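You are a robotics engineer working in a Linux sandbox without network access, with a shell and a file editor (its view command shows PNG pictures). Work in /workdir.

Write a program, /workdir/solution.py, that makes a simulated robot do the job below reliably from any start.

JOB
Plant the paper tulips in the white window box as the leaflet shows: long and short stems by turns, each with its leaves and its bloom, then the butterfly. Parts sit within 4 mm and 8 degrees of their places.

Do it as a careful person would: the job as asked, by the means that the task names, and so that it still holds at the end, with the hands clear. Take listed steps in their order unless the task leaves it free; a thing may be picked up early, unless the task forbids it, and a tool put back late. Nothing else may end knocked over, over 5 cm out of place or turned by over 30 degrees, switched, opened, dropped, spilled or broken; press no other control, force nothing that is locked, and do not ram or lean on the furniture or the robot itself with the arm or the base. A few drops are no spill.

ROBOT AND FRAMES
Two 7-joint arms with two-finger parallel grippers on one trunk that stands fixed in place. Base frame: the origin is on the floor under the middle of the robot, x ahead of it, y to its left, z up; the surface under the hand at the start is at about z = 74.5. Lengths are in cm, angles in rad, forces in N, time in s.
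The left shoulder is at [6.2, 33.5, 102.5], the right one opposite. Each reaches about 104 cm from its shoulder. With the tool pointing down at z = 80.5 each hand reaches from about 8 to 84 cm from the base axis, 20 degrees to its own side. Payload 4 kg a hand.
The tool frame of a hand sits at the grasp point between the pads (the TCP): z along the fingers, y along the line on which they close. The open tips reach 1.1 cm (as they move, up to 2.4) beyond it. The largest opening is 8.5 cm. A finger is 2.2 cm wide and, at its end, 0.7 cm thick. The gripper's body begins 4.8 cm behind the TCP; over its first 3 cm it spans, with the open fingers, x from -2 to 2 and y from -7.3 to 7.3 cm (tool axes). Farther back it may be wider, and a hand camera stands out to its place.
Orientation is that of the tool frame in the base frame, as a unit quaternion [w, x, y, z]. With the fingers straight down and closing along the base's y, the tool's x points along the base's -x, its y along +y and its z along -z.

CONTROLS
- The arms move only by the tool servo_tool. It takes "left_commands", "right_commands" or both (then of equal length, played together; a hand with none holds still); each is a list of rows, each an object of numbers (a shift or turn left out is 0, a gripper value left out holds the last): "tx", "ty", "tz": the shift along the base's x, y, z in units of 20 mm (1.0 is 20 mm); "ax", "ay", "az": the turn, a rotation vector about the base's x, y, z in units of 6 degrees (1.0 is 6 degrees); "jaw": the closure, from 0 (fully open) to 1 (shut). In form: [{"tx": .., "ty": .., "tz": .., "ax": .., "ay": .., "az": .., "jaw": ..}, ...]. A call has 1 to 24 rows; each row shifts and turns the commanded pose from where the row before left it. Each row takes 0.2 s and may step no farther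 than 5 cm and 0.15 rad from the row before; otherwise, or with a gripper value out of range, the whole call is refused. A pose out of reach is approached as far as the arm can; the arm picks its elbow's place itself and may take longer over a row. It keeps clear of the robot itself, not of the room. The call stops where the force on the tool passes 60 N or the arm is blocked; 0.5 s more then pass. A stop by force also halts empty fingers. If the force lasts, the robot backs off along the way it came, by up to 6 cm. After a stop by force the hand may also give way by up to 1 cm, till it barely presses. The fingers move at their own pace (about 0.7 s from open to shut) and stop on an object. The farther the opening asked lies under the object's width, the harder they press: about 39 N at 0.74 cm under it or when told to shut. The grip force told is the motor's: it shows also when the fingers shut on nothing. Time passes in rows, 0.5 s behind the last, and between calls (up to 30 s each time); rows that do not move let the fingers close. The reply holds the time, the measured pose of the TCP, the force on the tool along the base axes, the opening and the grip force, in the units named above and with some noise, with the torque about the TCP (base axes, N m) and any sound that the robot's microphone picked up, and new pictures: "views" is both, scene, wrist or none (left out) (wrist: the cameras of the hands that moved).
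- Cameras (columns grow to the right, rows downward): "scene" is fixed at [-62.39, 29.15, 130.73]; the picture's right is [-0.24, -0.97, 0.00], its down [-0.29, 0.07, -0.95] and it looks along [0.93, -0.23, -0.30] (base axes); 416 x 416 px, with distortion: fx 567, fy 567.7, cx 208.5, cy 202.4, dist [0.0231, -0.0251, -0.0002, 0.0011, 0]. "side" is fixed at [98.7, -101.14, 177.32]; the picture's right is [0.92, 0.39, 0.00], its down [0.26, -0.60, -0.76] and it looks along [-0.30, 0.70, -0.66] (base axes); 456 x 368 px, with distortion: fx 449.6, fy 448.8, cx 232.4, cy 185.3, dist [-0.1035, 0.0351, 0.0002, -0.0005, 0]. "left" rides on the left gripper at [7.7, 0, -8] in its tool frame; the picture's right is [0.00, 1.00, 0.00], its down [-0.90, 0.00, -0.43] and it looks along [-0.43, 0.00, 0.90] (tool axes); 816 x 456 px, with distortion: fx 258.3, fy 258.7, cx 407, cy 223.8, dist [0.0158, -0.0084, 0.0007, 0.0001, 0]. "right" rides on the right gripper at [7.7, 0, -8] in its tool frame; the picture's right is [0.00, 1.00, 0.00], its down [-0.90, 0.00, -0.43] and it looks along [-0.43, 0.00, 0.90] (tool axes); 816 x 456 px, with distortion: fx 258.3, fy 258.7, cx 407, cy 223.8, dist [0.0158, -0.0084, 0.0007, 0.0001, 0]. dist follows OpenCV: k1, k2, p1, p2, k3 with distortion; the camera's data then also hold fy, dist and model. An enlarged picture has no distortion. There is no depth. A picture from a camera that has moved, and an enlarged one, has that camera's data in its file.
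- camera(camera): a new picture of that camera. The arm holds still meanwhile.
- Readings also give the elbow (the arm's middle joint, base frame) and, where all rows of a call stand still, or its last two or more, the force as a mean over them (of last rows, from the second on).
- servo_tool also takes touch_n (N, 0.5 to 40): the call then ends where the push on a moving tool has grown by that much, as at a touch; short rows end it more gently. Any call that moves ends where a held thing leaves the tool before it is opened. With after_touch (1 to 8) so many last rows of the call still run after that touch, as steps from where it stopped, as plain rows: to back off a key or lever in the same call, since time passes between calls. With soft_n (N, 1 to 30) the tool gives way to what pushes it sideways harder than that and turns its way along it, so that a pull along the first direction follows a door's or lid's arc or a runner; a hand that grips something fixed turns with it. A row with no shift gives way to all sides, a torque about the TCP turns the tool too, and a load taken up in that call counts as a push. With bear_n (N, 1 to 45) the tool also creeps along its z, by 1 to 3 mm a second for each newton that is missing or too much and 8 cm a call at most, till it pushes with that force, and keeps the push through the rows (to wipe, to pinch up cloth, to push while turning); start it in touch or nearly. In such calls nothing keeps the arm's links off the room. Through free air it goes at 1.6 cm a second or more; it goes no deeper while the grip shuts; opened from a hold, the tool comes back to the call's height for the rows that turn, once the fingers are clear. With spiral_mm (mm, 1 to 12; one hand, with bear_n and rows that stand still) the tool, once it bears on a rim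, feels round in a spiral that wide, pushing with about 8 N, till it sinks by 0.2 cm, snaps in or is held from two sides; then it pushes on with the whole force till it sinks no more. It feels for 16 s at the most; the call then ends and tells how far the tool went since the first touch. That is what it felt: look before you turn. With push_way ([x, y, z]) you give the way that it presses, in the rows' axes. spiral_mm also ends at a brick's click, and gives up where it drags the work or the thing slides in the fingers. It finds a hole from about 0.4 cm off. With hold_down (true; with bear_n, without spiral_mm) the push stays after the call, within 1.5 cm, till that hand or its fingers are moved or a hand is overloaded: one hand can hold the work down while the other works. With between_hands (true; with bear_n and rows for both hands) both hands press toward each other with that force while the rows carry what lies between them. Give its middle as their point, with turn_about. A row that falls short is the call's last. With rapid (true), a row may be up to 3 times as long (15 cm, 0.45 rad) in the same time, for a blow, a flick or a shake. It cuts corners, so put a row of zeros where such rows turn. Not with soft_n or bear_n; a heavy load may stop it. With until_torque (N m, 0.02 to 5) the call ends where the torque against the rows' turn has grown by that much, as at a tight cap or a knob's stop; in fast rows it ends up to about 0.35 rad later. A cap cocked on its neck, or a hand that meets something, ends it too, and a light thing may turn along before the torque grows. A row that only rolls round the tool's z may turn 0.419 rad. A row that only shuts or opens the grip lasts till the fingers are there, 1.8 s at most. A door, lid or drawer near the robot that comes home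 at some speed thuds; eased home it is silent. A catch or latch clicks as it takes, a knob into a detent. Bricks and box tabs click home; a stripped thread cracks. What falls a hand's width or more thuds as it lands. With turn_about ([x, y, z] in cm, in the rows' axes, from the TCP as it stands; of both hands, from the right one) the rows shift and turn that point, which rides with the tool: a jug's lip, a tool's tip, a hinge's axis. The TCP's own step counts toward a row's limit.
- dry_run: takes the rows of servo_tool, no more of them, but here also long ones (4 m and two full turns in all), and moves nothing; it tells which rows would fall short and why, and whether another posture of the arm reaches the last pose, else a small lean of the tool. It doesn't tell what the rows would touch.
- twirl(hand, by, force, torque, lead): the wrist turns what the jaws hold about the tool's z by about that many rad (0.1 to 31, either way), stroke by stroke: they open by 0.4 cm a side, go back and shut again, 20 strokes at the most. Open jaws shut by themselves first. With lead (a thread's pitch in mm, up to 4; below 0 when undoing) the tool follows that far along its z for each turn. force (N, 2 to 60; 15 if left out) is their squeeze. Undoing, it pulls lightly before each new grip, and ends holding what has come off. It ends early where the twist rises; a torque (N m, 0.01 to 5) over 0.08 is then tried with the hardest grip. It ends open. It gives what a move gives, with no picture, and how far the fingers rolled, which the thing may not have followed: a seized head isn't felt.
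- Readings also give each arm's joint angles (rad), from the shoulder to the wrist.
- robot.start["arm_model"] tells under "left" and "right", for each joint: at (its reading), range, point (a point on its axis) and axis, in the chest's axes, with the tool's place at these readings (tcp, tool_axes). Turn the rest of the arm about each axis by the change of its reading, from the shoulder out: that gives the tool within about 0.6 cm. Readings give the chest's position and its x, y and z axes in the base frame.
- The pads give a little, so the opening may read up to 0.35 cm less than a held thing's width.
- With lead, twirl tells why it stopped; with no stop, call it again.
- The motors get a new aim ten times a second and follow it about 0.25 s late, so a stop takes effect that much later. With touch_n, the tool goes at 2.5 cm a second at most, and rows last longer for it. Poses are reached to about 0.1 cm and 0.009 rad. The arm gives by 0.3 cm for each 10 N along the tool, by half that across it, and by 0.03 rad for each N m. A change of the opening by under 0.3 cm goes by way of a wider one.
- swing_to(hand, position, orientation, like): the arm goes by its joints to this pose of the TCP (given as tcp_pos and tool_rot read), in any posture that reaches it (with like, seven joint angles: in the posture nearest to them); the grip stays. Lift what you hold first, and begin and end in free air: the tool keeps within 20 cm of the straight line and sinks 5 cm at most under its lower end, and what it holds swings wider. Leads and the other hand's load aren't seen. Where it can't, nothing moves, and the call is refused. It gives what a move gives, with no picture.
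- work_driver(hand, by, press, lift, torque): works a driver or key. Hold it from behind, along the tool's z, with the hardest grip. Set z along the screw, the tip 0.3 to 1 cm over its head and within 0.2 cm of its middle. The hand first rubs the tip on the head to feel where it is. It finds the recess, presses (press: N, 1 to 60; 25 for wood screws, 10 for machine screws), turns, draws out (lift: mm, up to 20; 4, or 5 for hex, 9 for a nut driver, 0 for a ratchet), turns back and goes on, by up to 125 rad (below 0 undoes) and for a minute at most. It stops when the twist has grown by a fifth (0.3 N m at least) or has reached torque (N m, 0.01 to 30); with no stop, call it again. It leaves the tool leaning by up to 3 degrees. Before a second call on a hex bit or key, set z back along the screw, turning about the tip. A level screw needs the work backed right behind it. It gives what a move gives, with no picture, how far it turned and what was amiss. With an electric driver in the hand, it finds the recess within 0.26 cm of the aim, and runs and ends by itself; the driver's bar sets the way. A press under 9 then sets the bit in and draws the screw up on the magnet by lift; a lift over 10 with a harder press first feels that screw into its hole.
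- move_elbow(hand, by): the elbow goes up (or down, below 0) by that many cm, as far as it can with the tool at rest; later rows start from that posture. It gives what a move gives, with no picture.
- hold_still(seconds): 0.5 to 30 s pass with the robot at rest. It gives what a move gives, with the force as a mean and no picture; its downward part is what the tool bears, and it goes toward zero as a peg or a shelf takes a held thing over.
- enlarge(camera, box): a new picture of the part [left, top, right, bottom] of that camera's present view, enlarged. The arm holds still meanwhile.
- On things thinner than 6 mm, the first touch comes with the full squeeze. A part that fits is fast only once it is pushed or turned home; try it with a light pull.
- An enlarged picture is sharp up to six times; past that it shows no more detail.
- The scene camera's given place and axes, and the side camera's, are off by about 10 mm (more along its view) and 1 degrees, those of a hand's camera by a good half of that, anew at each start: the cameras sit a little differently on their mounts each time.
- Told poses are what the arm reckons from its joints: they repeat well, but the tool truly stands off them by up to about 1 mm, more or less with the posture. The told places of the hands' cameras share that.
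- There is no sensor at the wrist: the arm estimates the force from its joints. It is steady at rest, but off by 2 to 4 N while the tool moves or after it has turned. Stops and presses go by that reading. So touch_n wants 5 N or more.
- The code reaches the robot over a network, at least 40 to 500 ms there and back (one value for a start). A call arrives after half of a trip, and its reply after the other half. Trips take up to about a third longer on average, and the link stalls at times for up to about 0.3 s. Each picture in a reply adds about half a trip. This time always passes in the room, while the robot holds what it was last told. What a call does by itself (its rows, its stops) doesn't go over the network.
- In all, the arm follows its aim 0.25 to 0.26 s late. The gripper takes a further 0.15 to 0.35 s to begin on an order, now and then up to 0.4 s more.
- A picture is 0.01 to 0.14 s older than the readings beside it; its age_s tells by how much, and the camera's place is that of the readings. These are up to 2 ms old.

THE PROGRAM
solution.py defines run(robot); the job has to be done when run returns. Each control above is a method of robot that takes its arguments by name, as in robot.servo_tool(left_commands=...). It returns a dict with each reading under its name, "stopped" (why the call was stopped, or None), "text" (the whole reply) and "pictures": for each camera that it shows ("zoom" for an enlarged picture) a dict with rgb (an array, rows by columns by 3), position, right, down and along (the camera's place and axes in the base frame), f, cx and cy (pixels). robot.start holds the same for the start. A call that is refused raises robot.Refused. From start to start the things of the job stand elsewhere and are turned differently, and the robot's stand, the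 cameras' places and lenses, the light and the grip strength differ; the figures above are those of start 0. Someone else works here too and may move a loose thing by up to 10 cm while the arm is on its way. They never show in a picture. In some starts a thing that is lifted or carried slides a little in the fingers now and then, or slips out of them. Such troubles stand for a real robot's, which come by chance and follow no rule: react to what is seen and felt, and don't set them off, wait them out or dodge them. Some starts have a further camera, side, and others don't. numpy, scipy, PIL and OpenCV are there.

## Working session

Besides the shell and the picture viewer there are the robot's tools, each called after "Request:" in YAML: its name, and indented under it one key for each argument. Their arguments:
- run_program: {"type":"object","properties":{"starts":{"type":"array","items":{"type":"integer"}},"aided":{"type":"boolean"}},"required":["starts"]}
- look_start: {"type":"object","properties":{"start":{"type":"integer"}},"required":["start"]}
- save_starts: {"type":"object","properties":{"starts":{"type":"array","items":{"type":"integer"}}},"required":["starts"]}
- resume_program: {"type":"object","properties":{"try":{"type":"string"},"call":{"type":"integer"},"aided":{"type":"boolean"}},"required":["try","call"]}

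Start 0 reads:
time: 0.0
left_tcp_pos: [50.66, 42.52, 102.17]
left_tool_rot: [-0.001, -0.001, 1.0, 0.0]
left_wrist_force: [0.0, 0.0, 0.0]
left_moment: [0.0, 0.0, 0.0]
left_grip_width: 8.52
left_gripper_force: 0.1
left_joint angles: [0.396, 0.482, 0.955, 1.492, -0.394, 1.374, -2.56]
left_elbow: [24.7, 26.09, 139.49]
right_tcp_pos: [45.31, -7.72, 106.64]
right_tool_rot: [0.0, 0.0, 1.0, 0.0]
right_wrist_force: [0.0, 0.0, 0.0]
right_moment: [0.0, 0.0, 0.0]
right_grip_width: 8.52
right_gripper_force: 0.0
right_joint angles: [0.363, 0.401, -0.319, 1.309, 0.124, 1.45, 2.466]
right_elbow: [21.41, -27.8, 141.3]
chest position: [0.01, -0.01, 102.48]
chest axes: [[1.0, 0.0, 0.0], [0.0, 1.0, 0.0], [0.0, 0.0, 1.0]]
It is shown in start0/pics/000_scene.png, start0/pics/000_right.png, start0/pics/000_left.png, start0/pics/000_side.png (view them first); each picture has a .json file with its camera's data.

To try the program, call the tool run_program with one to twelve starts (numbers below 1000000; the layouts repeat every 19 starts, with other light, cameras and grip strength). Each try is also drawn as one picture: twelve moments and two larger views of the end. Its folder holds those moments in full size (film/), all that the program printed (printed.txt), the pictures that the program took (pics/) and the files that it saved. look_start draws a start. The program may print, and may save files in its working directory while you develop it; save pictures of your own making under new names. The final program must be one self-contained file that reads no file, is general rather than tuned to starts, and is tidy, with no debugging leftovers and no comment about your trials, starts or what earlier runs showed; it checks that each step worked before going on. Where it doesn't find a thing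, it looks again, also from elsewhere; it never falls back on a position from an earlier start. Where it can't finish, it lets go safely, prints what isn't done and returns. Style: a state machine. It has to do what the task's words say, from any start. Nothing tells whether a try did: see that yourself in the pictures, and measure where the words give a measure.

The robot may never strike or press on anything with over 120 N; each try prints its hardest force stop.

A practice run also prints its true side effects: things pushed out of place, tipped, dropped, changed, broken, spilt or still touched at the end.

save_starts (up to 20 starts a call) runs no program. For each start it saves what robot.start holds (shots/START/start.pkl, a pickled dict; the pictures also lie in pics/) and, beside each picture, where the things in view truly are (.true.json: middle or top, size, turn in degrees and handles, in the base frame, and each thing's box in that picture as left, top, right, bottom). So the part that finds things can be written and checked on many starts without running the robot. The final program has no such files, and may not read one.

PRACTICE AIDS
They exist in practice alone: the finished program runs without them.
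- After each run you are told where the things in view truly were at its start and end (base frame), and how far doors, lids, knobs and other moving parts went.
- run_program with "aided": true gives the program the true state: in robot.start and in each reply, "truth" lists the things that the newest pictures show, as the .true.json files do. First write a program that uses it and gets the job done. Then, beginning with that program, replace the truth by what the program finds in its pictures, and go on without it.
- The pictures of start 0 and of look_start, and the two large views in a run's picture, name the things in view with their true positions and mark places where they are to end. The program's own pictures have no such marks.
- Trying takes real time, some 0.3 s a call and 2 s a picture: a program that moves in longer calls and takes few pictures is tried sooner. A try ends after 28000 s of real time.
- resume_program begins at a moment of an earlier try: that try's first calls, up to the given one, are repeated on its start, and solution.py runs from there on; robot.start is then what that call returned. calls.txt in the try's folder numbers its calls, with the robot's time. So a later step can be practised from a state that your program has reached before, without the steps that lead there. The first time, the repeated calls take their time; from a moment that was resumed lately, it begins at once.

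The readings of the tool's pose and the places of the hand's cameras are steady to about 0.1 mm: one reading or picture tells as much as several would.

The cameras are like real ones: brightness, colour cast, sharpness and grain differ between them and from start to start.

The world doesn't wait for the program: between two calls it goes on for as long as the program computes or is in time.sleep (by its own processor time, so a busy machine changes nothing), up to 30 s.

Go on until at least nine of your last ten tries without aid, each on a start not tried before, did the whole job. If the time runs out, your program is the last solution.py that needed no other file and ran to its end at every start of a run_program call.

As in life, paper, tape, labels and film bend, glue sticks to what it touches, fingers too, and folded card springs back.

```bash
cd /workdir; ls -laR . | head -60; cat start0/pics/*.json | head -150; nproc; free -g; python3 -V
```

```text
.:
total 16
drwxr-xr-x  4 agent agent 4096 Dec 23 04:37 .
drwxr-xr-x 22 root  root  4096 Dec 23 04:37 ..
drwxr-xr-x  2 agent agent 4096 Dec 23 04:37 pics
drwxr-xr-x  3 agent agent 4096 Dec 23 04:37 start0

./pics:
total 8
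drwxr-xr-x 2 agent agent 4096 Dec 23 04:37 .
drwxr-xr-x 4 agent agent 4096 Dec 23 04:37 ..

./start0:
total 12
drwxr-xr-x 3 agent agent 4096 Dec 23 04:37 .
drwxr-xr-x 4 agent agent 4096 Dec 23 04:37 ..
drwxr-xr-x 2 agent agent 4096 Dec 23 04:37 pics

./start0/pics:
total 1668
drwxr-xr-x 2 agent agent   4096 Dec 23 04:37 .
drwxr-xr-x 3 agent agent   4096 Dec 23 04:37 ..
-rw-r--r-- 1 agent agent    271 Jan  1  1970 000_left.json
-rw-r--r-- 1 agent agent 550883 Jan  1  1970 000_left.png
-rw-r--r-- 1 agent agent    272 Jan  1  1970 000_right.json
-rw-r--r-- 1 agent agent 587529 Jan  1  1970 000_right.png
-rw-r--r-- 1 agent agent    275 Jan  1  1970 000_scene.json
-rw-r--r-- 1 agent agent 245473 Jan  1  1970 000_scene.png
-rw-r--r-- 1 agent agent    275 Jan  1  1970 000_side.json
-rw-r--r-- 1 agent agent 291070 Jan  1  1970 000_side.png
{"position": [43.02, 42.41, 110.15], "right": [-0.0031, 1.0, 0.0004], "down": [0.9032, 0.0025, 0.4293], "along": [0.4293, 0.0017, -0.9032], "f": 258.3, "cx": 407.0, "cy": 223.8, "fy": 258.7, "dist": [0.0158, -0.0084, 0.0007, 0.0001, 0], "model": "radial", "age_s": 0.037}{"position": [37.62, -7.67, 114.68], "right": [-0.0015, 1.0, -0.0003], "down": [0.9026, 0.0014, 0.4306], "along": [0.4306, 0.0003, -0.9026], "f": 258.3, "cx": 407.0, "cy": 223.8, "fy": 258.7, "dist": [0.0158, -0.0084, 0.0007, 0.0001, 0], "model": "radial", "age_s": 0.027}{"position": [-62.39, 29.15, 130.73], "right": [-0.2389, -0.971, 0.0], "down": [-0.2901, 0.0714, -0.9543], "along": [0.9267, -0.228, -0.2988], "f": 567.0, "cx": 208.5, "cy": 202.4, "fy": 567.7, "dist": [0.0231, -0.0251, -0.0002, 0.0011, 0], "model": "radial", "age_s": 0.049}{"position": [98.7, -101.14, 177.32], "right": [0.9201, 0.3916, 0.0], "down": [0.2566, -0.6028, -0.7555], "along": [-0.2959, 0.6952, -0.6551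], "f": 449.6, "cx": 232.4, "cy": 185.3, "fy": 448.8, "dist": [-0.1035, 0.0351, 0.0002, -0.0005, 0], "model": "radial", "age_s": 0.017}2
               total        used        free      shared  buff/cache   available
Mem:               3           0           3           0           0           3
Swap:              0           0           0
Python 3.13.15
```

View /workdir/start0/pics/000_scene.png

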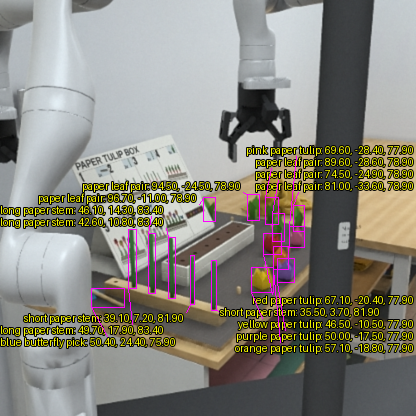

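View /workdir/start0/pics/000_right.png

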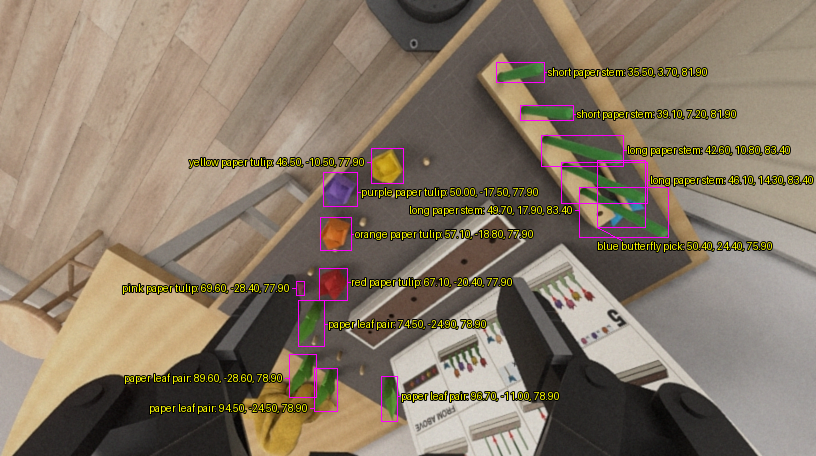

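View /workdir/start0/pics/000_left.png

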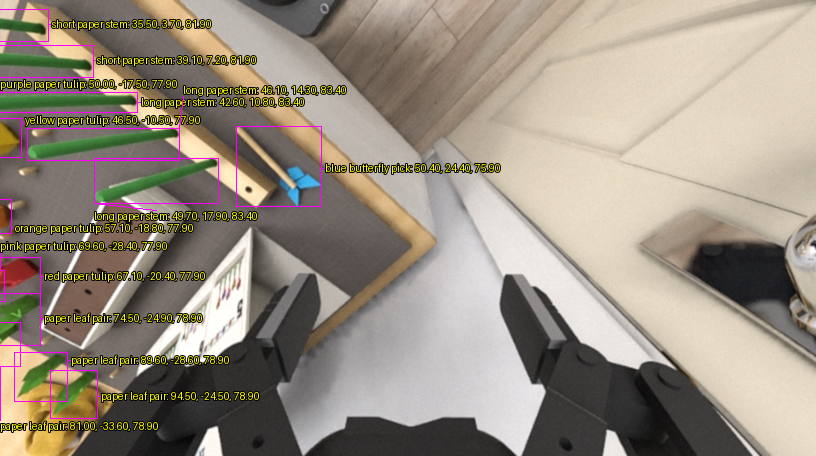

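View /workdir/start0/pics/000_side.png

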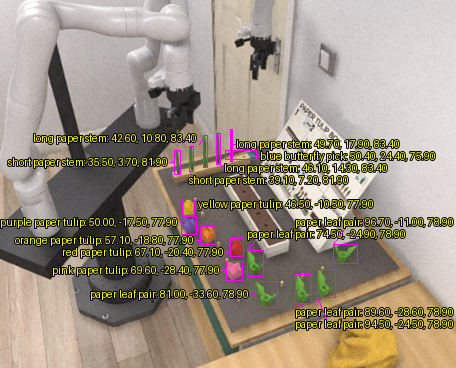

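Request:
save_starts:
  starts: [0,1,2,3,4,5,6,7,8,9,10,11,12,13,14,15,16,17,18]

```text
shots/0: start.pkl, pics/000_scene.true.json, pics/000_right.true.json, pics/000_left.true.json, pics/000_side.true.json
shots/1: start.pkl, pics/000_scene.true.json, pics/000_right.true.json, pics/000_left.true.json, pics/000_side.true.json
shots/2: start.pkl, pics/000_scene.true.json, pics/000_right.true.json, pics/000_left.true.json, pics/000_side.true.json
shots/3: start.pkl, pics/000_scene.true.json, pics/000_right.true.json, pics/000_left.true.json, pics/000_side.true.json
shots/4: start.pkl, pics/000_scene.true.json, pics/000_right.true.json, pics/000_left.true.json, pics/000_side.true.json
shots/5: start.pkl, pics/000_scene.true.json, pics/000_right.true.json, pics/000_left.true.json, pics/000_side.true.json
shots/6: start.pkl, pics/000_scene.true.json, pics/000_right.true.json, pics/000_left.true.json, pics/000_side.true.json
shots/7: start.pkl, pics/000_scene.true.json, pics/000_right.true.json, pics/000_left.true.json, pics/000_side.true.json
shots/8: start.pkl, pics/000_scene.true.json, pics/000_right.true.json, pics/000_left.true.json, pics/000_side.true.json
shots/9: start.pkl, pics/000_scene.true.json, pics/000_right.true.json, pics/000_left.true.json, pics/000_side.true.json
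shots/10: start.pkl, pics/000_scene.true.json, pics/000_right.true.json, pics/000_left.true.json, pics/000_side.true.json
shots/11: start.pkl, pics/000_scene.true.json, pics/000_right.true.json, pics/000_left.true.json, pics/000_side.true.json
shots/12: start.pkl, pics/000_scene.true.json, pics/000_right.true.json, pics/000_left.true.json, pics/000_side.true.json
shots/13: start.pkl, pics/000_scene.true.json, pics/000_right.true.json, pics/000_left.true.json, pics/000_side.true.json
shots/14: start.pkl, pics/000_scene.true.json, pics/000_right.true.json, pics/000_left.true.json, pics/000_side.true.json
shots/15: start.pkl, pics/000_scene.true.json, pics/000_right.true.json, pics/000_left.true.json, pics/000_side.true.json
shots/16: start.pkl, pics/000_scene.true.json, pics/000_right.true.json, pics/000_left.true.json, pics/000_side.true.json
shots/17: start.pkl, pics/000_scene.true.json, pics/000_right.true.json, pics/000_left.true.json, pics/000_side.true.json
shots/18: start.pkl, pics/000_scene.true.json, pics/000_right.true.json, pics/000_left.true.json, pics/000_side.true.json
```

```bash
cd /workdir; ls shots/0/pics; cat shots/0/pics/000_side.true.json; echo; python3 -c "
import pickle
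s=pickle.load(open('shots/0/start.pkl','rb'))
for k,v in s.items():
    if k=='pictures':
        for c,p in v.items(): print(c,{a:(b if a!='rgb' else b.shape) for a,b in p.items()})
    else: print(k,':',v)
"; pip list 2>/dev/null; which gcc g++ cc
```

```text
000_left.json
000_left.png
000_left.true.json
000_right.json
000_right.png
000_right.true.json
000_scene.json
000_scene.png
000_scene.true.json
000_side.json
000_side.png
000_side.true.json
{"time_s": 0.0, "things": [{"name": "long paper stem", "centre": [42.6, 10.8, 83.4], "size": [1.0, 1.0, 16.0], "yaw": -45.0, "tilt": 0, "foot_top_z": [75.4, 91.4], "box": [203, 135, 207, 167]}, {"name": "paper leaf pair", "centre": [81.0, -33.6, 78.9], "size": [2.6, 7.0, 7.0], "yaw": -104.0, "tilt": 0, "foot_top_z": [75.4, 82.4], "box": [255, 281, 277, 307]}, {"name": "red paper tulip", "centre": [67.1, -20.4, 77.9], "size": [3.7, 3.7, 5.0], "yaw": 24.0, "tilt": 0, "foot_top_z": [75.4, 80.4], "box": [230, 238, 243, 256]}, {"name": "short paper stem", "centre": [35.5, 3.7, 81.9], "size": [1.0, 1.0, 13.0], "yaw": -45.0, "tilt": 0, "foot_top_z": [75.4, 88.4], "box": [174, 150, 180, 174]}, {"name": "paper leaf pair", "centre": [74.5, -24.9, 78.9], "size": [2.6, 7.0, 7.0], "yaw": 61.0, "tilt": 0, "foot_top_z": [75.4, 82.4], "box": [247, 250, 263, 276]}, {"name": "yellow paper tulip", "centre": [46.5, -10.5, 77.9], "size": [3.7, 3.7, 5.0], "yaw": -154.0, "tilt": 0, "foot_top_z": [75.4, 80.4], "box": [182, 199, 194, 215]}, {"name": "long paper stem", "centre": [46.1, 14.3, 83.4], "size": [1.0, 1.0, 16.0], "yaw": -45.0, "tilt": 0, "foot_top_z": [75.4, 91.4], "box": [216, 133, 220, 164]}, {"name": "paper leaf pair", "centre": [89.6, -28.6, 78.9], "size": [2.6, 7.0, 7.0], "yaw": 47.0, "tilt": 0, "foot_top_z": [75.4, 82.4], "box": [295,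 274, 311, 303]}, {"name": "pink paper tulip", "centre": [69.6, -28.4, 77.9], "size": [3.7, 3.7, 5.0], "yaw": -28.0, "tilt": 0, "foot_top_z": [75.4, 80.4], "box": [226, 261, 242, 280]}, {"name": "short paper stem", "centre": [39.1, 7.2, 81.9], "size": [1.0, 1.0, 13.0], "yaw": -45.0, "tilt": 0, "foot_top_z": [75.4, 88.4], "box": [189, 146, 193, 171]}, {"name": "paper leaf pair", "centre": [96.7, -11.0, 78.9], "size": [2.6, 7.0, 7.0], "yaw": -75.0, "tilt": 0, "foot_top_z": [75.4, 82.4], "box": [333, 244, 357, 263]}, {"name": "purple paper tulip", "centre": [50.0, -17.5, 77.9], "size": [3.7, 3.7, 5.0], "yaw": 146.0, "tilt": 0, "foot_top_z": [75.4, 80.4], "box": [181, 216, 196, 234]}, {"name": "long paper stem", "centre": [49.7, 17.9, 83.4], "size": [1.0, 1.0, 16.0], "yaw": -45.0, "tilt": 0, "foot_top_z": [75.4, 91.4], "box": [230, 129, 232, 161]}, {"name": "paper leaf pair", "centre": [94.5, -24.5, 78.9], "size": [2.6, 7.0, 7.0], "yaw": 52.0, "tilt": 0, "foot_top_z": [75.4, 82.4], "box": [317, 269, 335, 297]}, {"name": "orange paper tulip", "centre": [57.1, -18.8, 77.9], "size": [3.7, 3.7, 5.0], "yaw": 157.0, "tilt": 0, "foot_top_z": [75.4, 80.4], "box": [200, 226, 215, 244]}, {"name": "blue butterfly pick", "centre": [50.4, 24.4, 75.9], "size": [5.0, 1.7, 11.8], "yaw": 130.0, "tilt": 85, "foot_top_z": [74.5, 77.3], "box": [225, 150, 256, 159]}]}
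stopped : None
text : time: 0.0
left_tcp_pos: [50.66, 42.52, 102.17]
left_tool_rot: [-0.001, -0.001, 1.0, 0.0]
left_wrist_force: [0.0, 0.0, 0.0]
left_moment: [0.0, 0.0, 0.0]
left_grip_width: 8.52
left_gripper_force: 0.1
left_joint angles: [0.396, 0.482, 0.955, 1.492, -0.394, 1.374, -2.56]
left_elbow: [24.7, 26.09, 139.49]
right_tcp_pos: [45.31, -7.72, 106.64]
right_tool_rot: [0.0, 0.0, 1.0, 0.0]
right_wrist_force: [0.0, 0.0, 0.0]
right_moment: [0.0, 0.0, 0.0]
right_grip_width: 8.52
right_gripper_force: 0.0
right_joint angles: [0.363, 0.401, -0.319, 1.309, 0.124, 1.45, 2.466]
right_elbow: [21.41, -27.8, 141.3]
chest position: [0.01, -0.01, 102.48]
chest axes: [[1.0, 0.0, 0.0], [0.0, 1.0, 0.0], [0.0, 0.0, 1.0]]
time : 0.0
left_tcp_pos : [50.66, 42.52, 102.17]
left_tool_rot : [-0.001, -0.001, 1.0, 0.0]
left_wrist_force : [0.0, 0.0, 0.0]
left_moment : [0.0, 0.0, 0.0]
left_grip_width : 8.52
left_gripper_force : 0.1
left_joint angles : [0.396, 0.482, 0.955, 1.492, -0.394, 1.374, -2.56]
left_elbow : [24.7, 26.09, 139.49]
right_tcp_pos : [45.31, -7.72, 106.64]
right_tool_rot : [0.0, 0.0, 1.0, 0.0]
right_wrist_force : [0.0, 0.0, 0.0]
right_moment : [0.0, 0.0, 0.0]
right_grip_width : 8.52
right_gripper_force : 0.0
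right_joint angles : [0.363, 0.401, -0.319, 1.309, 0.124, 1.45, 2.466]
right_elbow : [21.41, -27.8, 141.3]
chest position : [0.01, -0.01, 102.48]
chest axes : [[1.0, 0.0, 0.0], [0.0, 1.0, 0.0], [0.0, 0.0, 1.0]]
scene {'position': array([-62.39,  29.15, 130.73]), 'right': array([-0.2389, -0.971 ,  0.    ]), 'down': array([-0.2901,  0.0714, -0.9543]), 'along': array([ 0.9267, -0.228 , -0.2988]), 'f': 567.0, 'cx': 208.5, 'cy': 202.4, 'fy': 567.7, 'dist': array([ 0.0231, -0.0251, -0.0002,  0.0011,  0.    ]), 'model': 'radial', 'age_s': 0.049, 'rgb': (416, 416, 3)}
right {'position': array([ 37.62,  -7.67, 114.68]), 'right': array([-1.5e-03,  1.0e+00, -3.0e-04]), 'down': array([0.9026, 0.0014, 0.4306]), 'along': array([ 4.306e-01,  3.000e-04, -9.026e-01]), 'f': 258.3, 'cx': 407.0, 'cy': 223.8, 'fy': 258.7, 'dist': array([ 0.0158, -0.0084,  0.0007,  0.0001,  0.    ]), 'model': 'radial', 'age_s': 0.027, 'rgb': (456, 816, 3)}
left {'position': array([ 43.02,  42.41, 110.15]), 'right': array([-3.1e-03,  1.0e+00,  4.0e-04]), 'down': array([0.9032, 0.0025, 0.4293]), 'along': array([ 0.4293,  0.0017, -0.9032]), 'f': 258.3, 'cx': 407.0, 'cy': 223.8, 'fy': 258.7, 'dist': array([ 0.0158, -0.0084,  0.0007,  0.0001,  0.    ]), 'model': 'radial', 'age_s': 0.037, 'rgb': (456, 816, 3)}
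side {'position': array([  98.7 , -101.14,  177.32]), 'right': array([0.9201, 0.3916, 0.    ]), 'down': array([ 0.2566, -0.6028, -0.7555]), 'along': array([-0.2959,  0.6952, -0.6551]), 'f': 449.6, 'cx': 232.4, 'cy': 185.3, 'fy': 448.8, 'dist': array([-0.1035,  0.0351,  0.0002, -0.0005,  0.    ]), 'model': 'radial', 'age_s': 0.017, 'rgb': (368, 456, 3)}
arm_model : {'left': {'at': [0.39584, 0.48101, 0.95504, 1.49191, -0.39375, 1.37427, -2.5604], 'range': [[-3.05433, 3.05433], [-2.19911, 2.19911], [-3.05433, 3.05433], [0.03491, 2.53073], [-3.05433, 3.05433], [-2.04204, 2.04204], [-3.05433, 3.05433]], 'point': [[6.0, 33.0, -12.84], [6.21, 33.5, 0.0], [15.43, 30.33, 18.65], [24.7, 26.06, 37.06], [42.04, 36.79, 32.72], [50.72, 42.5, 30.64], [50.7, 42.5, 13.9]], 'axis': [[0.0, 0.0, -1.0], [0.3856, 0.9226, 0.0], [0.4269, -0.1784, 0.8865], [-0.445, 0.812, 0.3777], [0.8184, 0.5399, -0.1965], [-0.5504, 0.8349, 0.0017], [-0.002, 0.0007, -1.0]], 'slides': [False, False, False, False, False, False, False], 'tcp': [50.67, 42.51, -0.31], 'tool_axes': [[-1.0, -0.0016, 0.002], [-0.0016, 1.0, 0.0007], [-0.002, 0.0007, -1.0]]}, 'right': {'at': [0.36373, 0.4009, -0.32027, 1.30952, 0.12392, 1.45072, 2.4665], 'range': [[-3.05433, 3.05433], [-2.19911, 2.19911], [-3.05433, 3.05433], [0.03491, 2.53073], [-3.05433, 3.05433], [-2.04204, 2.04204], [-3.05433, 3.05433]], 'point': [[6.0, -33.0, -12.84], [6.19, -33.5, 0.0], [14.09, -31.18, 19.37], [21.38, -27.76, 38.82], [37.15, -14.33, 36.39], [45.34, -7.74, 35.12], [45.33, -7.73, 18.37]], 'axis': [[0.0, 0.0, 1.0], [-0.3557, 0.9346, 0.0], [-0.3648, -0.1388, -0.9207], [-0.6085, 0.784, 0.1229], [-0.775, -0.6204, 0.1202], [-0.6249, 0.7807, 0.0002], [0.0004, 0.0001, 1.0]], 'slides': [False, False, False, False, False, False, False], 'tcp': [45.32, -7.73,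 4.17], 'tool_axes': [[-1.0, 0.0, 0.0004], [0.0, 1.0, -0.0001], [-0.0004, -0.0001, -1.0]]}}which: no gcc in (/usr/local/sbin:/usr/local/bin:/usr/sbin:/usr/bin:/sbin:/bin)
which: no g++ in (/usr/local/sbin:/usr/local/bin:/usr/sbin:/usr/bin:/sbin:/bin)
which: no cc in (/usr/local/sbin:/usr/local/bin:/usr/sbin:/usr/bin:/sbin:/bin)
```

```bash
cd /workdir; mkdir -p tmp; cat > tmp/m.py <<'E'
import pickle,json,glob,numpy as np,cv2
ims=[]
for i in range(19):
    s=pickle.load(open(f'shots/{i}/start.pkl','rb'))
    th={}
    for f in glob.glob(f'shots/{i}/pics/*.true.json'):
        for t in json.load(open(f))['things']:
            th[(t['name'],tuple(t['centre']))]=t
    print('==',i,s['left_tcp_pos'],s['right_tcp_pos'],s['left_tool_rot'],s['right_tool_rot'],s['chest position'],{c:(p['rgb'].shape,p['f']) for c,p in s['pictures'].items()})
    for k in sorted(th):
        t=th[k];print('   ',t['name'],t['centre'],t['size'],t['yaw'],t['tilt'],{a:b for a,b in t.items() if a not in('name','centre','size','yaw','tilt','box','foot_top_z')} or '')
E
python3 tmp/m.py | head -150
```

```text
== 0 [50.66, 42.52, 102.17] [45.31, -7.72, 106.64] [-0.001, -0.001, 1.0, 0.0] [0.0, 0.0, 1.0, 0.0] [0.01, -0.01, 102.48] {'scene': ((416, 416, 3), 567.0), 'right': ((456, 816, 3), 258.3), 'left': ((456, 816, 3), 258.3), 'side': ((368, 456, 3), 449.6)}
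    blue butterfly pick [50.4, 24.4, 75.9] [5.0, 1.7, 11.8] 130.0 85 
    long paper stem [42.6, 10.8, 83.4] [1.0, 1.0, 16.0] -45.0 0 
    long paper stem [46.1, 14.3, 83.4] [1.0, 1.0, 16.0] -45.0 0 
    long paper stem [49.7, 17.9, 83.4] [1.0, 1.0, 16.0] -45.0 0 
    orange paper tulip [57.1, -18.8, 77.9] [3.7, 3.7, 5.0] 157.0 0 
    paper leaf pair [74.5, -24.9, 78.9] [2.6, 7.0, 7.0] 61.0 0 
    paper leaf pair [81.0, -33.6, 78.9] [2.6, 7.0, 7.0] -104.0 0 
    paper leaf pair [89.6, -28.6, 78.9] [2.6, 7.0, 7.0] 47.0 0 
    paper leaf pair [94.5, -24.5, 78.9] [2.6, 7.0, 7.0] 52.0 0 
    paper leaf pair [96.7, -11.0, 78.9] [2.6, 7.0, 7.0] -75.0 0 
    pink paper tulip [69.6, -28.4, 77.9] [3.7, 3.7, 5.0] -28.0 0 
    purple paper tulip [50.0, -17.5, 77.9] [3.7, 3.7, 5.0] 146.0 0 
    red paper tulip [67.1, -20.4, 77.9] [3.7, 3.7, 5.0] 24.0 0 
    short paper stem [35.5, 3.7, 81.9] [1.0, 1.0, 13.0] -45.0 0 
    short paper stem [39.1, 7.2, 81.9] [1.0, 1.0, 13.0] -45.0 0 
    yellow paper tulip [46.5, -10.5, 77.9] [3.7, 3.7, 5.0] -154.0 0 
== 1 [44.01, 31.98, 104.83] [37.45, -3.52, 108.86] [0.001, -0.001, 1.0, 0.0] [0.0, 0.0, 1.0, 0.0] [0.01, 0.0, 102.49] {'scene': ((416, 416, 3), 504.9), 'right': ((456, 816, 3), 258.3), 'left': ((456, 816, 3), 258.3), 'side': ((368, 456, 3), 332.7)}
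    blue butterfly pick [72.1, 7.2, 75.9] [5.0, 1.7, 11.8] -158.0 85 
    long paper stem [46.1, 14.3, 83.4] [1.0, 1.0, 16.0] -45.0 0 
    long paper stem [49.7, 17.9, 83.4] [1.0, 1.0, 16.0] -45.0 0 
    long paper stem [53.2, 21.4, 83.4] [1.0, 1.0, 16.0] -45.0 0 
    orange paper tulip [57.9, -14.2, 77.9] [3.7, 3.7, 5.0] 161.0 0 
    paper leaf pair [76.4, -22.6, 78.9] [2.6, 7.0, 7.0] 120.0 0 
    paper leaf pair [78.3, 1.3, 78.9] [2.6, 7.0, 7.0] -131.0 0 
    paper leaf pair [86.3, -17.5, 78.9] [2.6, 7.0, 7.0] 149.0 0 
    paper leaf pair [91.3, -28.8, 78.9] [2.6, 7.0, 7.0] 164.0 0 
    paper leaf pair [99.8, -7.2, 78.9] [2.6, 7.0, 7.0] 172.0 0 
    pink paper tulip [61.5, -21.4, 77.9] [3.7, 3.7, 5.0] 99.0 0 
    purple paper tulip [55.0, 0.6, 77.9] [3.7, 3.7, 5.0] -87.0 0 
    red paper tulip [64.5, -16.1, 77.9] [3.7, 3.7, 5.0] -45.0 0 
    short paper stem [39.1, 7.2, 81.9] [1.0, 1.0, 13.0] -45.0 0 
    short paper stem [42.6, 10.8, 81.9] [1.0, 1.0, 13.0] -45.0 0 
    yellow paper tulip [44.5, 1.6, 77.9] [3.7, 3.7, 5.0] 143.0 0 
== 2 [40.19, 47.06, 111.75] [37.34, -4.26, 105.73] [0.0, 0.0, 1.0, 0.0] [-0.001, 0.001, 1.0, 0.001] [0.0, 0.0, 102.48] {'scene': ((416, 416, 3), 381.1), 'right': ((456, 816, 3), 258.3), 'left': ((456, 816, 3), 258.3), 'side': ((368, 456, 3), 449.6)}
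    blue butterfly pick [52.6, 36.5, 75.8] [5.0, 1.7, 11.8] -123.0 86 
    long paper stem [42.6, 17.9, 83.4] [1.0, 1.0, 16.0] -45.0 0 
    long paper stem [46.1, 21.4, 83.4] [1.0, 1.0, 16.0] -45.0 0 
    long paper stem [49.7, 24.9, 83.4] [1.0, 1.0, 16.0] -45.0 0 
    orange paper tulip [62.7, -8.3, 77.9] [3.7, 3.7, 5.0] 29.0 0 
    paper leaf pair [73.3, -29.7, 78.9] [2.6, 7.0, 7.0] 47.0 0 
    paper leaf pair [73.3, -16.3, 78.9] [2.6, 7.0, 7.0] 67.0 0 
    paper leaf pair [84.1, -31.7, 78.0] [2.6, 7.0, 7.0] -46.0 0 
    paper leaf pair [90.7, -22.6, 78.9] [2.6, 7.0, 7.0] 69.0 0 
    paper leaf pair [91.8, -13.0, 78.9] [2.6, 7.0, 7.0] -62.0 0 
    pink paper tulip [67.2, -22.8, 77.9] [3.7, 3.7, 5.0] -83.0 0 
    purple paper tulip [49.3, -4.9, 77.9] [3.7, 3.7, 5.0] -68.0 0 
    red paper tulip [58.5, -16.2, 77.9] [3.7, 3.7, 5.0] -176.0 0 
    short paper stem [35.5, 10.8, 81.9] [1.0, 1.0, 13.0] -45.0 0 
    short paper stem [39.1, 14.3, 81.9] [1.0, 1.0, 13.0] -45.0 0 
    yellow paper tulip [53.1, 5.0, 77.9] [3.7, 3.7, 5.0] -73.0 0 
== 3 [48.02, 25.43, 103.96] [44.16, -12.79, 103.9] [0.0, 0.0, 1.0, 0.0] [0.0, 0.0, 1.0, 0.0] [0.01, -0.0, 102.48] {'scene': ((416, 416, 3), 484.4), 'right': ((456, 816, 3), 258.3), 'left': ((456, 816, 3), 258.3), 'side': ((368, 456, 3), 336.6)}
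    blue butterfly pick [56.4, 16.5, 75.9] [5.0, 1.7, 11.8] 94.0 85 
    long paper stem [57.8, 12.5, 83.4] [1.0, 1.0, 16.0] -90.0 0 
    long paper stem [62.7, 12.5, 83.4] [1.0, 1.0, 16.0] -90.0 0 
    long paper stem [67.7, 12.5, 83.4] [1.0, 1.0, 16.0] -90.0 0 
    orange paper tulip [54.9, -14.9, 77.9] [3.7, 3.7, 5.0] -166.0 0 
    paper leaf pair [42.5, -49.0, 78.9] [2.6, 7.0, 7.0] -167.0 0 
    paper leaf pair [42.9, -17.1, 78.9] [2.6, 7.0, 7.0] 20.0 0 
    paper leaf pair [56.7, -41.0, 78.9] [2.6, 7.0, 7.0] -178.0 0 
    paper leaf pair [64.8, -35.4, 78.9] [2.6, 7.0, 7.0] 101.0 0 
    paper leaf pair [68.5, -47.2, 78.9] [2.6, 7.0, 7.0] -19.0 0 
    pink paper tulip [43.5, -30.1, 77.9] [3.7, 3.7, 5.0] -76.0 0 
    purple paper tulip [52.5, -7.6, 77.9] [3.7, 3.7, 5.0] 134.0 0 
    red paper tulip [53.3, -23.1, 77.9] [3.7, 3.7, 5.0] -71.0 0 
    short paper stem [47.7, 12.5, 81.9] [1.0, 1.0, 13.0] -90.0 0 
    short paper stem [52.7, 12.5, 81.9] [1.0, 1.0, 13.0] -90.0 0 
    yellow paper tulip [54.6, 3.8, 77.9] [3.7, 3.7, 5.0] 155.0 0 
== 4 [48.77, 24.06, 106.56] [51.47, -17.47, 103.18] [0.001, -0.001, 1.0, 0.0] [0.0, 0.0, 1.0, 0.0] [-0.0, 0.01, 102.49] {'scene': ((416, 416, 3), 377.5), 'right': ((456, 816, 3), 258.3), 'left': ((456, 816, 3), 258.3), 'side': ((368, 456, 3), 449.6)}
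    blue butterfly pick [63.8, 20.5, 76.0] [5.0, 1.7, 11.8] -124.0 87 
    long paper stem [46.1, 7.2, 83.4] [1.0, 1.0, 16.0] -45.0 0 
    long paper stem [49.7, 10.8, 83.4] [1.0, 1.0, 16.0] -45.0 0 
    long paper stem [53.2, 14.3, 83.4] [1.0, 1.0, 16.0] -45.0 0 
    orange paper tulip [55.2, -20.7, 77.9] [3.7, 3.7, 5.0] 12.0 0 
    paper leaf pair [74.3, -30.2, 78.9] [2.6, 7.0, 7.0] 138.0 0 
    paper leaf pair [85.8, -43.8, 78.0] [2.6, 7.0, 7.0] 47.0 0 
    paper leaf pair [91.5, -36.3, 78.9] [2.6, 7.0, 7.0] 97.0 0 
    paper leaf pair [91.8, -19.8, 78.9] [2.6, 7.0, 7.0] 27.0 0 
    paper leaf pair [104.7, -20.8, 78.9] [2.6, 7.0, 7.0] -52.0 0 
    pink paper tulip [73.9, -22.8, 77.9] [3.7, 3.7, 5.0] -162.0 0 
    purple paper tulip [56.4, -9.8, 77.9] [3.7, 3.7, 5.0] 74.0 0 
    red paper tulip [64.8, -15.6, 77.9] [3.7, 3.7, 5.0] 86.0 0 
    short paper stem [39.1, 0.2, 81.9] [1.0, 1.0, 13.0] -45.0 0 
    short paper stem [42.6, 3.7, 81.9] [1.0, 1.0, 13.0] -45.0 0 
    yellow paper tulip [45.0, -12.0, 77.9] [3.7, 3.7, 5.0] 43.0 0 
== 5 [46.3, 28.5, 107.22] [45.02, -9.33, 105.77] [0.001, 0.0, 1.0, 0.0] [0.0, 0.0, 1.0, 0.0] [0.01, 0.01, 102.48] {'scene': ((416, 416, 3), 388.0), 'right': ((456, 816, 3), 258.3), 'left': ((456, 816, 3), 258.3), 'side': ((368, 456, 3), 449.6)}
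    blue butterfly pick [42.7, 11.1, 75.9] [5.0, 1.7, 11.8] -50.0 85 
    long paper stem [46.1, 7.2, 83.4] [1.0, 1.0, 16.0] -45.0 0 
    long paper stem [49.7, 10.8, 83.4] [1.0, 1.0, 16.0] -45.0 0 
    long paper stem [53.2, 14.3, 83.4] [1.0, 1.0, 16.0] -45.0 0 
    orange paper tulip [55.4, -22.3, 77.9] [3.7, 3.7, 5.0] 149.0 0 
    paper leaf pair [70.9, -19.9, 78.9] [2.6, 7.0, 7.0] -134.0 0 
    paper leaf pair [73.0, -34.1, 78.9] [2.6, 7.0, 7.0] -42.0 0 
    paper leaf pair [79.3, -37.1, 78.9] [2.6, 7.0, 7.0] 128.0 0 
    paper leaf pair [90.2, -31.3, 78.9] [2.6, 7.0, 7.0] 166.0 0 
    paper leaf pair [102.5, -19.5, 78.9] [2.6, 7.0, 7.0] 82.0 0 
    pink paper tulip [65.8, -32.7, 77.9] [3.7, 3.7, 5.0] 24.0 0 
    purple paper tulip [57.0, -12.2, 77.9] [3.7, 3.7, 5.0] 0.0 0 
    red paper tulip [64.5, -23.2, 77.9] [3.7, 3.7, 5.0] -45.0 0 
    short paper stem [39.1, 0.2, 81.9] [1.0, 1.0, 13.0] -45.0 0 
    short paper stem [42.6, 3.7, 81.9] [1.0, 1.0, 13.0] -45.0 0 
    yellow paper tulip [43.1, -6.9, 77.9] [3.7, 3.7, 5.0] -82.0 0 
== 6 [44.53, 31.1, 106.86] [51.4, -17.63, 101.22] [0.001, 0.0, 1.0, 0.0] [0.0, 0.001, 1.0, 0.001] [0.01, -0.01, 102.47] {'scene': ((416, 416, 3), 388.6), 'right': ((456, 816, 3), 258.3), 'left': ((456, 816, 3), 258.3), 'side': ((368, 456, 3), 323.5)}
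    blue butterfly pick [42.9, 11.6, 75.9] [5.0, 1.7, 11.8] 125.0 85 
    long paper stem [46.1, 7.2, 83.4] [1.0, 1.0, 16.0] -45.0 0 
    long paper stem [49.7, 10.8, 83.4] [1.0, 1.0, 16.0] -45.0 0 
    long paper stem [53.2, 14.3, 83.4] [1.0, 1.0, 16.0] -45.0 0 
    orange paper tulip [56.5, -23.3, 77.9] [3.7, 3.7, 5.0] 156.0 0 
    paper leaf pair [63.5, -14.4, 78.9] [2.6, 7.0, 7.0] 21.0 0 
    paper leaf pair [73.4, -41.0, 78.9] [2.6, 7.0, 7.0] 55.0 0 
    paper leaf pair [75.4, -28.9, 78.9] [2.6, 7.0, 7.0] 164.0 0 
    paper leaf pair [82.6, -47.4, 78.0] [2.6, 7.0, 7.0] -38.0 0 
    paper leaf pair [88.1, -37.9, 78.9] [2.6, 7.0, 7.0] 26.0 0 
    pink paper tulip [70.0, -33.7, 77.9] [3.7, 3.7, 5.0] -63.0 0 
    purple paper tulip [56.0, -6.9, 77.9] [3.7, 3.7, 5.0] -27.0 0 
    red paper tulip [68.0, -23.5, 77.9] [3.7, 3.7, 5.0] -87.0 0 
    short paper stem [39.1, 0.2, 81.9] [1.0, 1.0, 13.0] -45.0 0 
    short paper stem [42.6, 3.7, 81.9] [1.0, 1.0, 13.0] -45.0 0 
    yellow paper tulip [46.5, -8.1, 77.9] [3.7, 3.7, 5.0] 110.0 0 
== 7 [51.89, 16.37, 101.12] [50.45, -20.32, 101.13] [0.001, 0.0, 1.0, 0.001] [0.001, 0.0, 1.0, 0.0] [0.0, 0.01, 102.48] {'scene': ((416, 416, 3), 389.3), 'right': ((456, 816, 3), 258.3), 'left': ((456, 816, 3), 258.3), 'side': ((368, 456, 3), 449.6)}
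    blue butterfly pick [49.1, 7.1, 75.5] [5.0, 1.7, 11.8] -69.0 88 
    long paper stem [49.7, -3.4, 83.4] [1.0, 1.0, 16.0] -45.0 0 
    long paper stem [53.2, 0.2, 83.4] [1.0, 1.0, 16.0] -45.0 0 
    long paper stem [56.7, 3.7, 83.4] [1.0, 1.0, 16.0] -45.0 0 
    orange paper tulip [63.1, -28.8, 77.9] [3.7, 3.7, 5.0] -45.0 0 
    paper leaf pair [76.0, -47.2, 78.9] [2.6, 7.0, 7.0] 25.0 0 
    paper leaf pair [81.4, -54.8, 78.9] [2.6, 7.0, 7.0] 153.0 0 
    paper leaf pair [89.0, -46.7, 78.9] [2.6, 7.0, 7.0] 31.0 0 
    paper leaf pair [102.0, -27.2, 78.9] [2.6, 7.0, 7.0] -130.0 0 
    paper leaf pair [105.9, -36.1, 78.9] [2.6, 7.0, 7.0] -60.0 0 
    pink paper tulip [76.7, -33.5, 77.9] [3.7, 3.7, 5.0] -51.0 0 
    purple paper tulip [58.2, -17.3, 77.9] [3.7, 3.7, 5.0] 151.0 0 
    red paper tulip [60.2, -35.5, 77.9] [3.7, 3.7, 5.0] -38.0 0 
    short paper stem [42.6, -10.4, 81.9] [1.0, 1.0, 13.0] -45.0 0 
    short paper stem [46.1, -6.9, 81.9] [1.0, 1.0, 13.0] -45.0 0 
    yellow paper tulip [49.3, -13.5, 77.9] [3.7, 3.7, 5.0] -131.0 0 
== 8 [45.06, 9.17, 104.75] [44.31, -31.45, 111.52] [0.0, 0.0, 1.0, 0.0] [0.0, 0.0, 1.0, -0.001] [-0.0, 0.0, 102.49] {'scene': ((416, 416, 3), 418.2), 'right': ((456, 816, 3), 258.3), 'left': ((456, 816, 3), 258.3), 'side': ((368, 456, 3), 410.2)}
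    blue butterfly pick [47.5, -28.6, 75.7] [5.0, 1.7, 11.8] 144.0 79 
    long paper stem [46.1, -6.9, 83.4] [1.0, 1.0, 16.0] -45.0 0 
    long paper stem [49.7, -3.4, 83.4] [1.0, 1.0, 16.0] -45.0 0 
    long paper stem [53.2, 0.2, 83.4] [1.0, 1.0, 16.0] -45.0 0 
    orange paper tulip [62.2, -28.6, 77.9] [3.7, 3.7, 5.0] 3.0 0 
    paper leaf pair [73.3, -49.1, 78.9] [2.6, 7.0, 7.0] 68.0 0 
    paper leaf pair [82.1, -24.1, 78.9] [2.6, 7.0, 7.0] -137.0 0 
    paper leaf pair [86.3, -64.5, 74.5] [2.6, 7.0, 7.0] 138.0 107 
    paper leaf pair [93.4, -46.0, 78.9] [2.6, 7.0, 7.0] -26.0 0 
    paper leaf pair [104.2, -32.5, 78.9] [2.6, 7.0, 7.0] -91.0 0 
    pink paper tulip [72.5, -39.9, 77.9] [3.7, 3.7, 5.0] 48.0 0 
    purple paper tulip [52.7, -32.4, 77.9] [3.7, 3.7, 5.0] -46.0 0 
    red paper tulip [66.8, -36.2, 77.9] [3.7, 3.7, 5.0] -168.0 0 Traceback (most recent call last):
  File "/workdir/tmp/m.py", line 11, in <module>
    t=th[k];print('   ',t['name'],t['centre'],t['size'],t['yaw'],t['tilt'],{a:b for a,b in t.items() if a not in('name','centre','size','yaw','tilt','box','foot_top_z')} or '')
            ~~~~~^^^^^^^^^^^^^^^^^^^^^^^^^^^^^^^^^^^^^^^^^^^^^^^^^^^^^^^^^^^^^^^^^^^^^^^^^^^^^^^^^^^^^^^^^^^^^^^^^^^^^^^^^^^^^^^^^^^^^^^^^^^^^^^^^^^^^^^^^^^^^^^^^^^^^^^^^^^^^^^
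BrokenPipeError: [Errno 32] Broken pipe
```

```bash
cd /workdir; cat > tmp/m2.py <<'E'
import pickle,numpy as np,cv2
for cam,name in (('side','side'),('scene','scene')):
    ims=[]
    for i in range(19):
        s=pickle.load(open(f'shots/{i}/start.pkl','rb'))
        p=s['pictures'].get(cam)
        im=cv2.resize(p['rgb'],(456,368)) if p else np.zeros((368,456,3),np.uint8)
        im=im.copy();cv2.putText(im,str(i),(5,25),0,1,(255,0,0),2)
        ims.append(im)
    ims.append(np.zeros_like(ims[0]))
    cv2.imwrite(f'tmp/{name}.png',np.vstack([np.hstack(ims[r*4:r*4+4]) for r in range(5)])[...,::-1])
E
python3 tmp/m2.py
```

```text
(no output)
```

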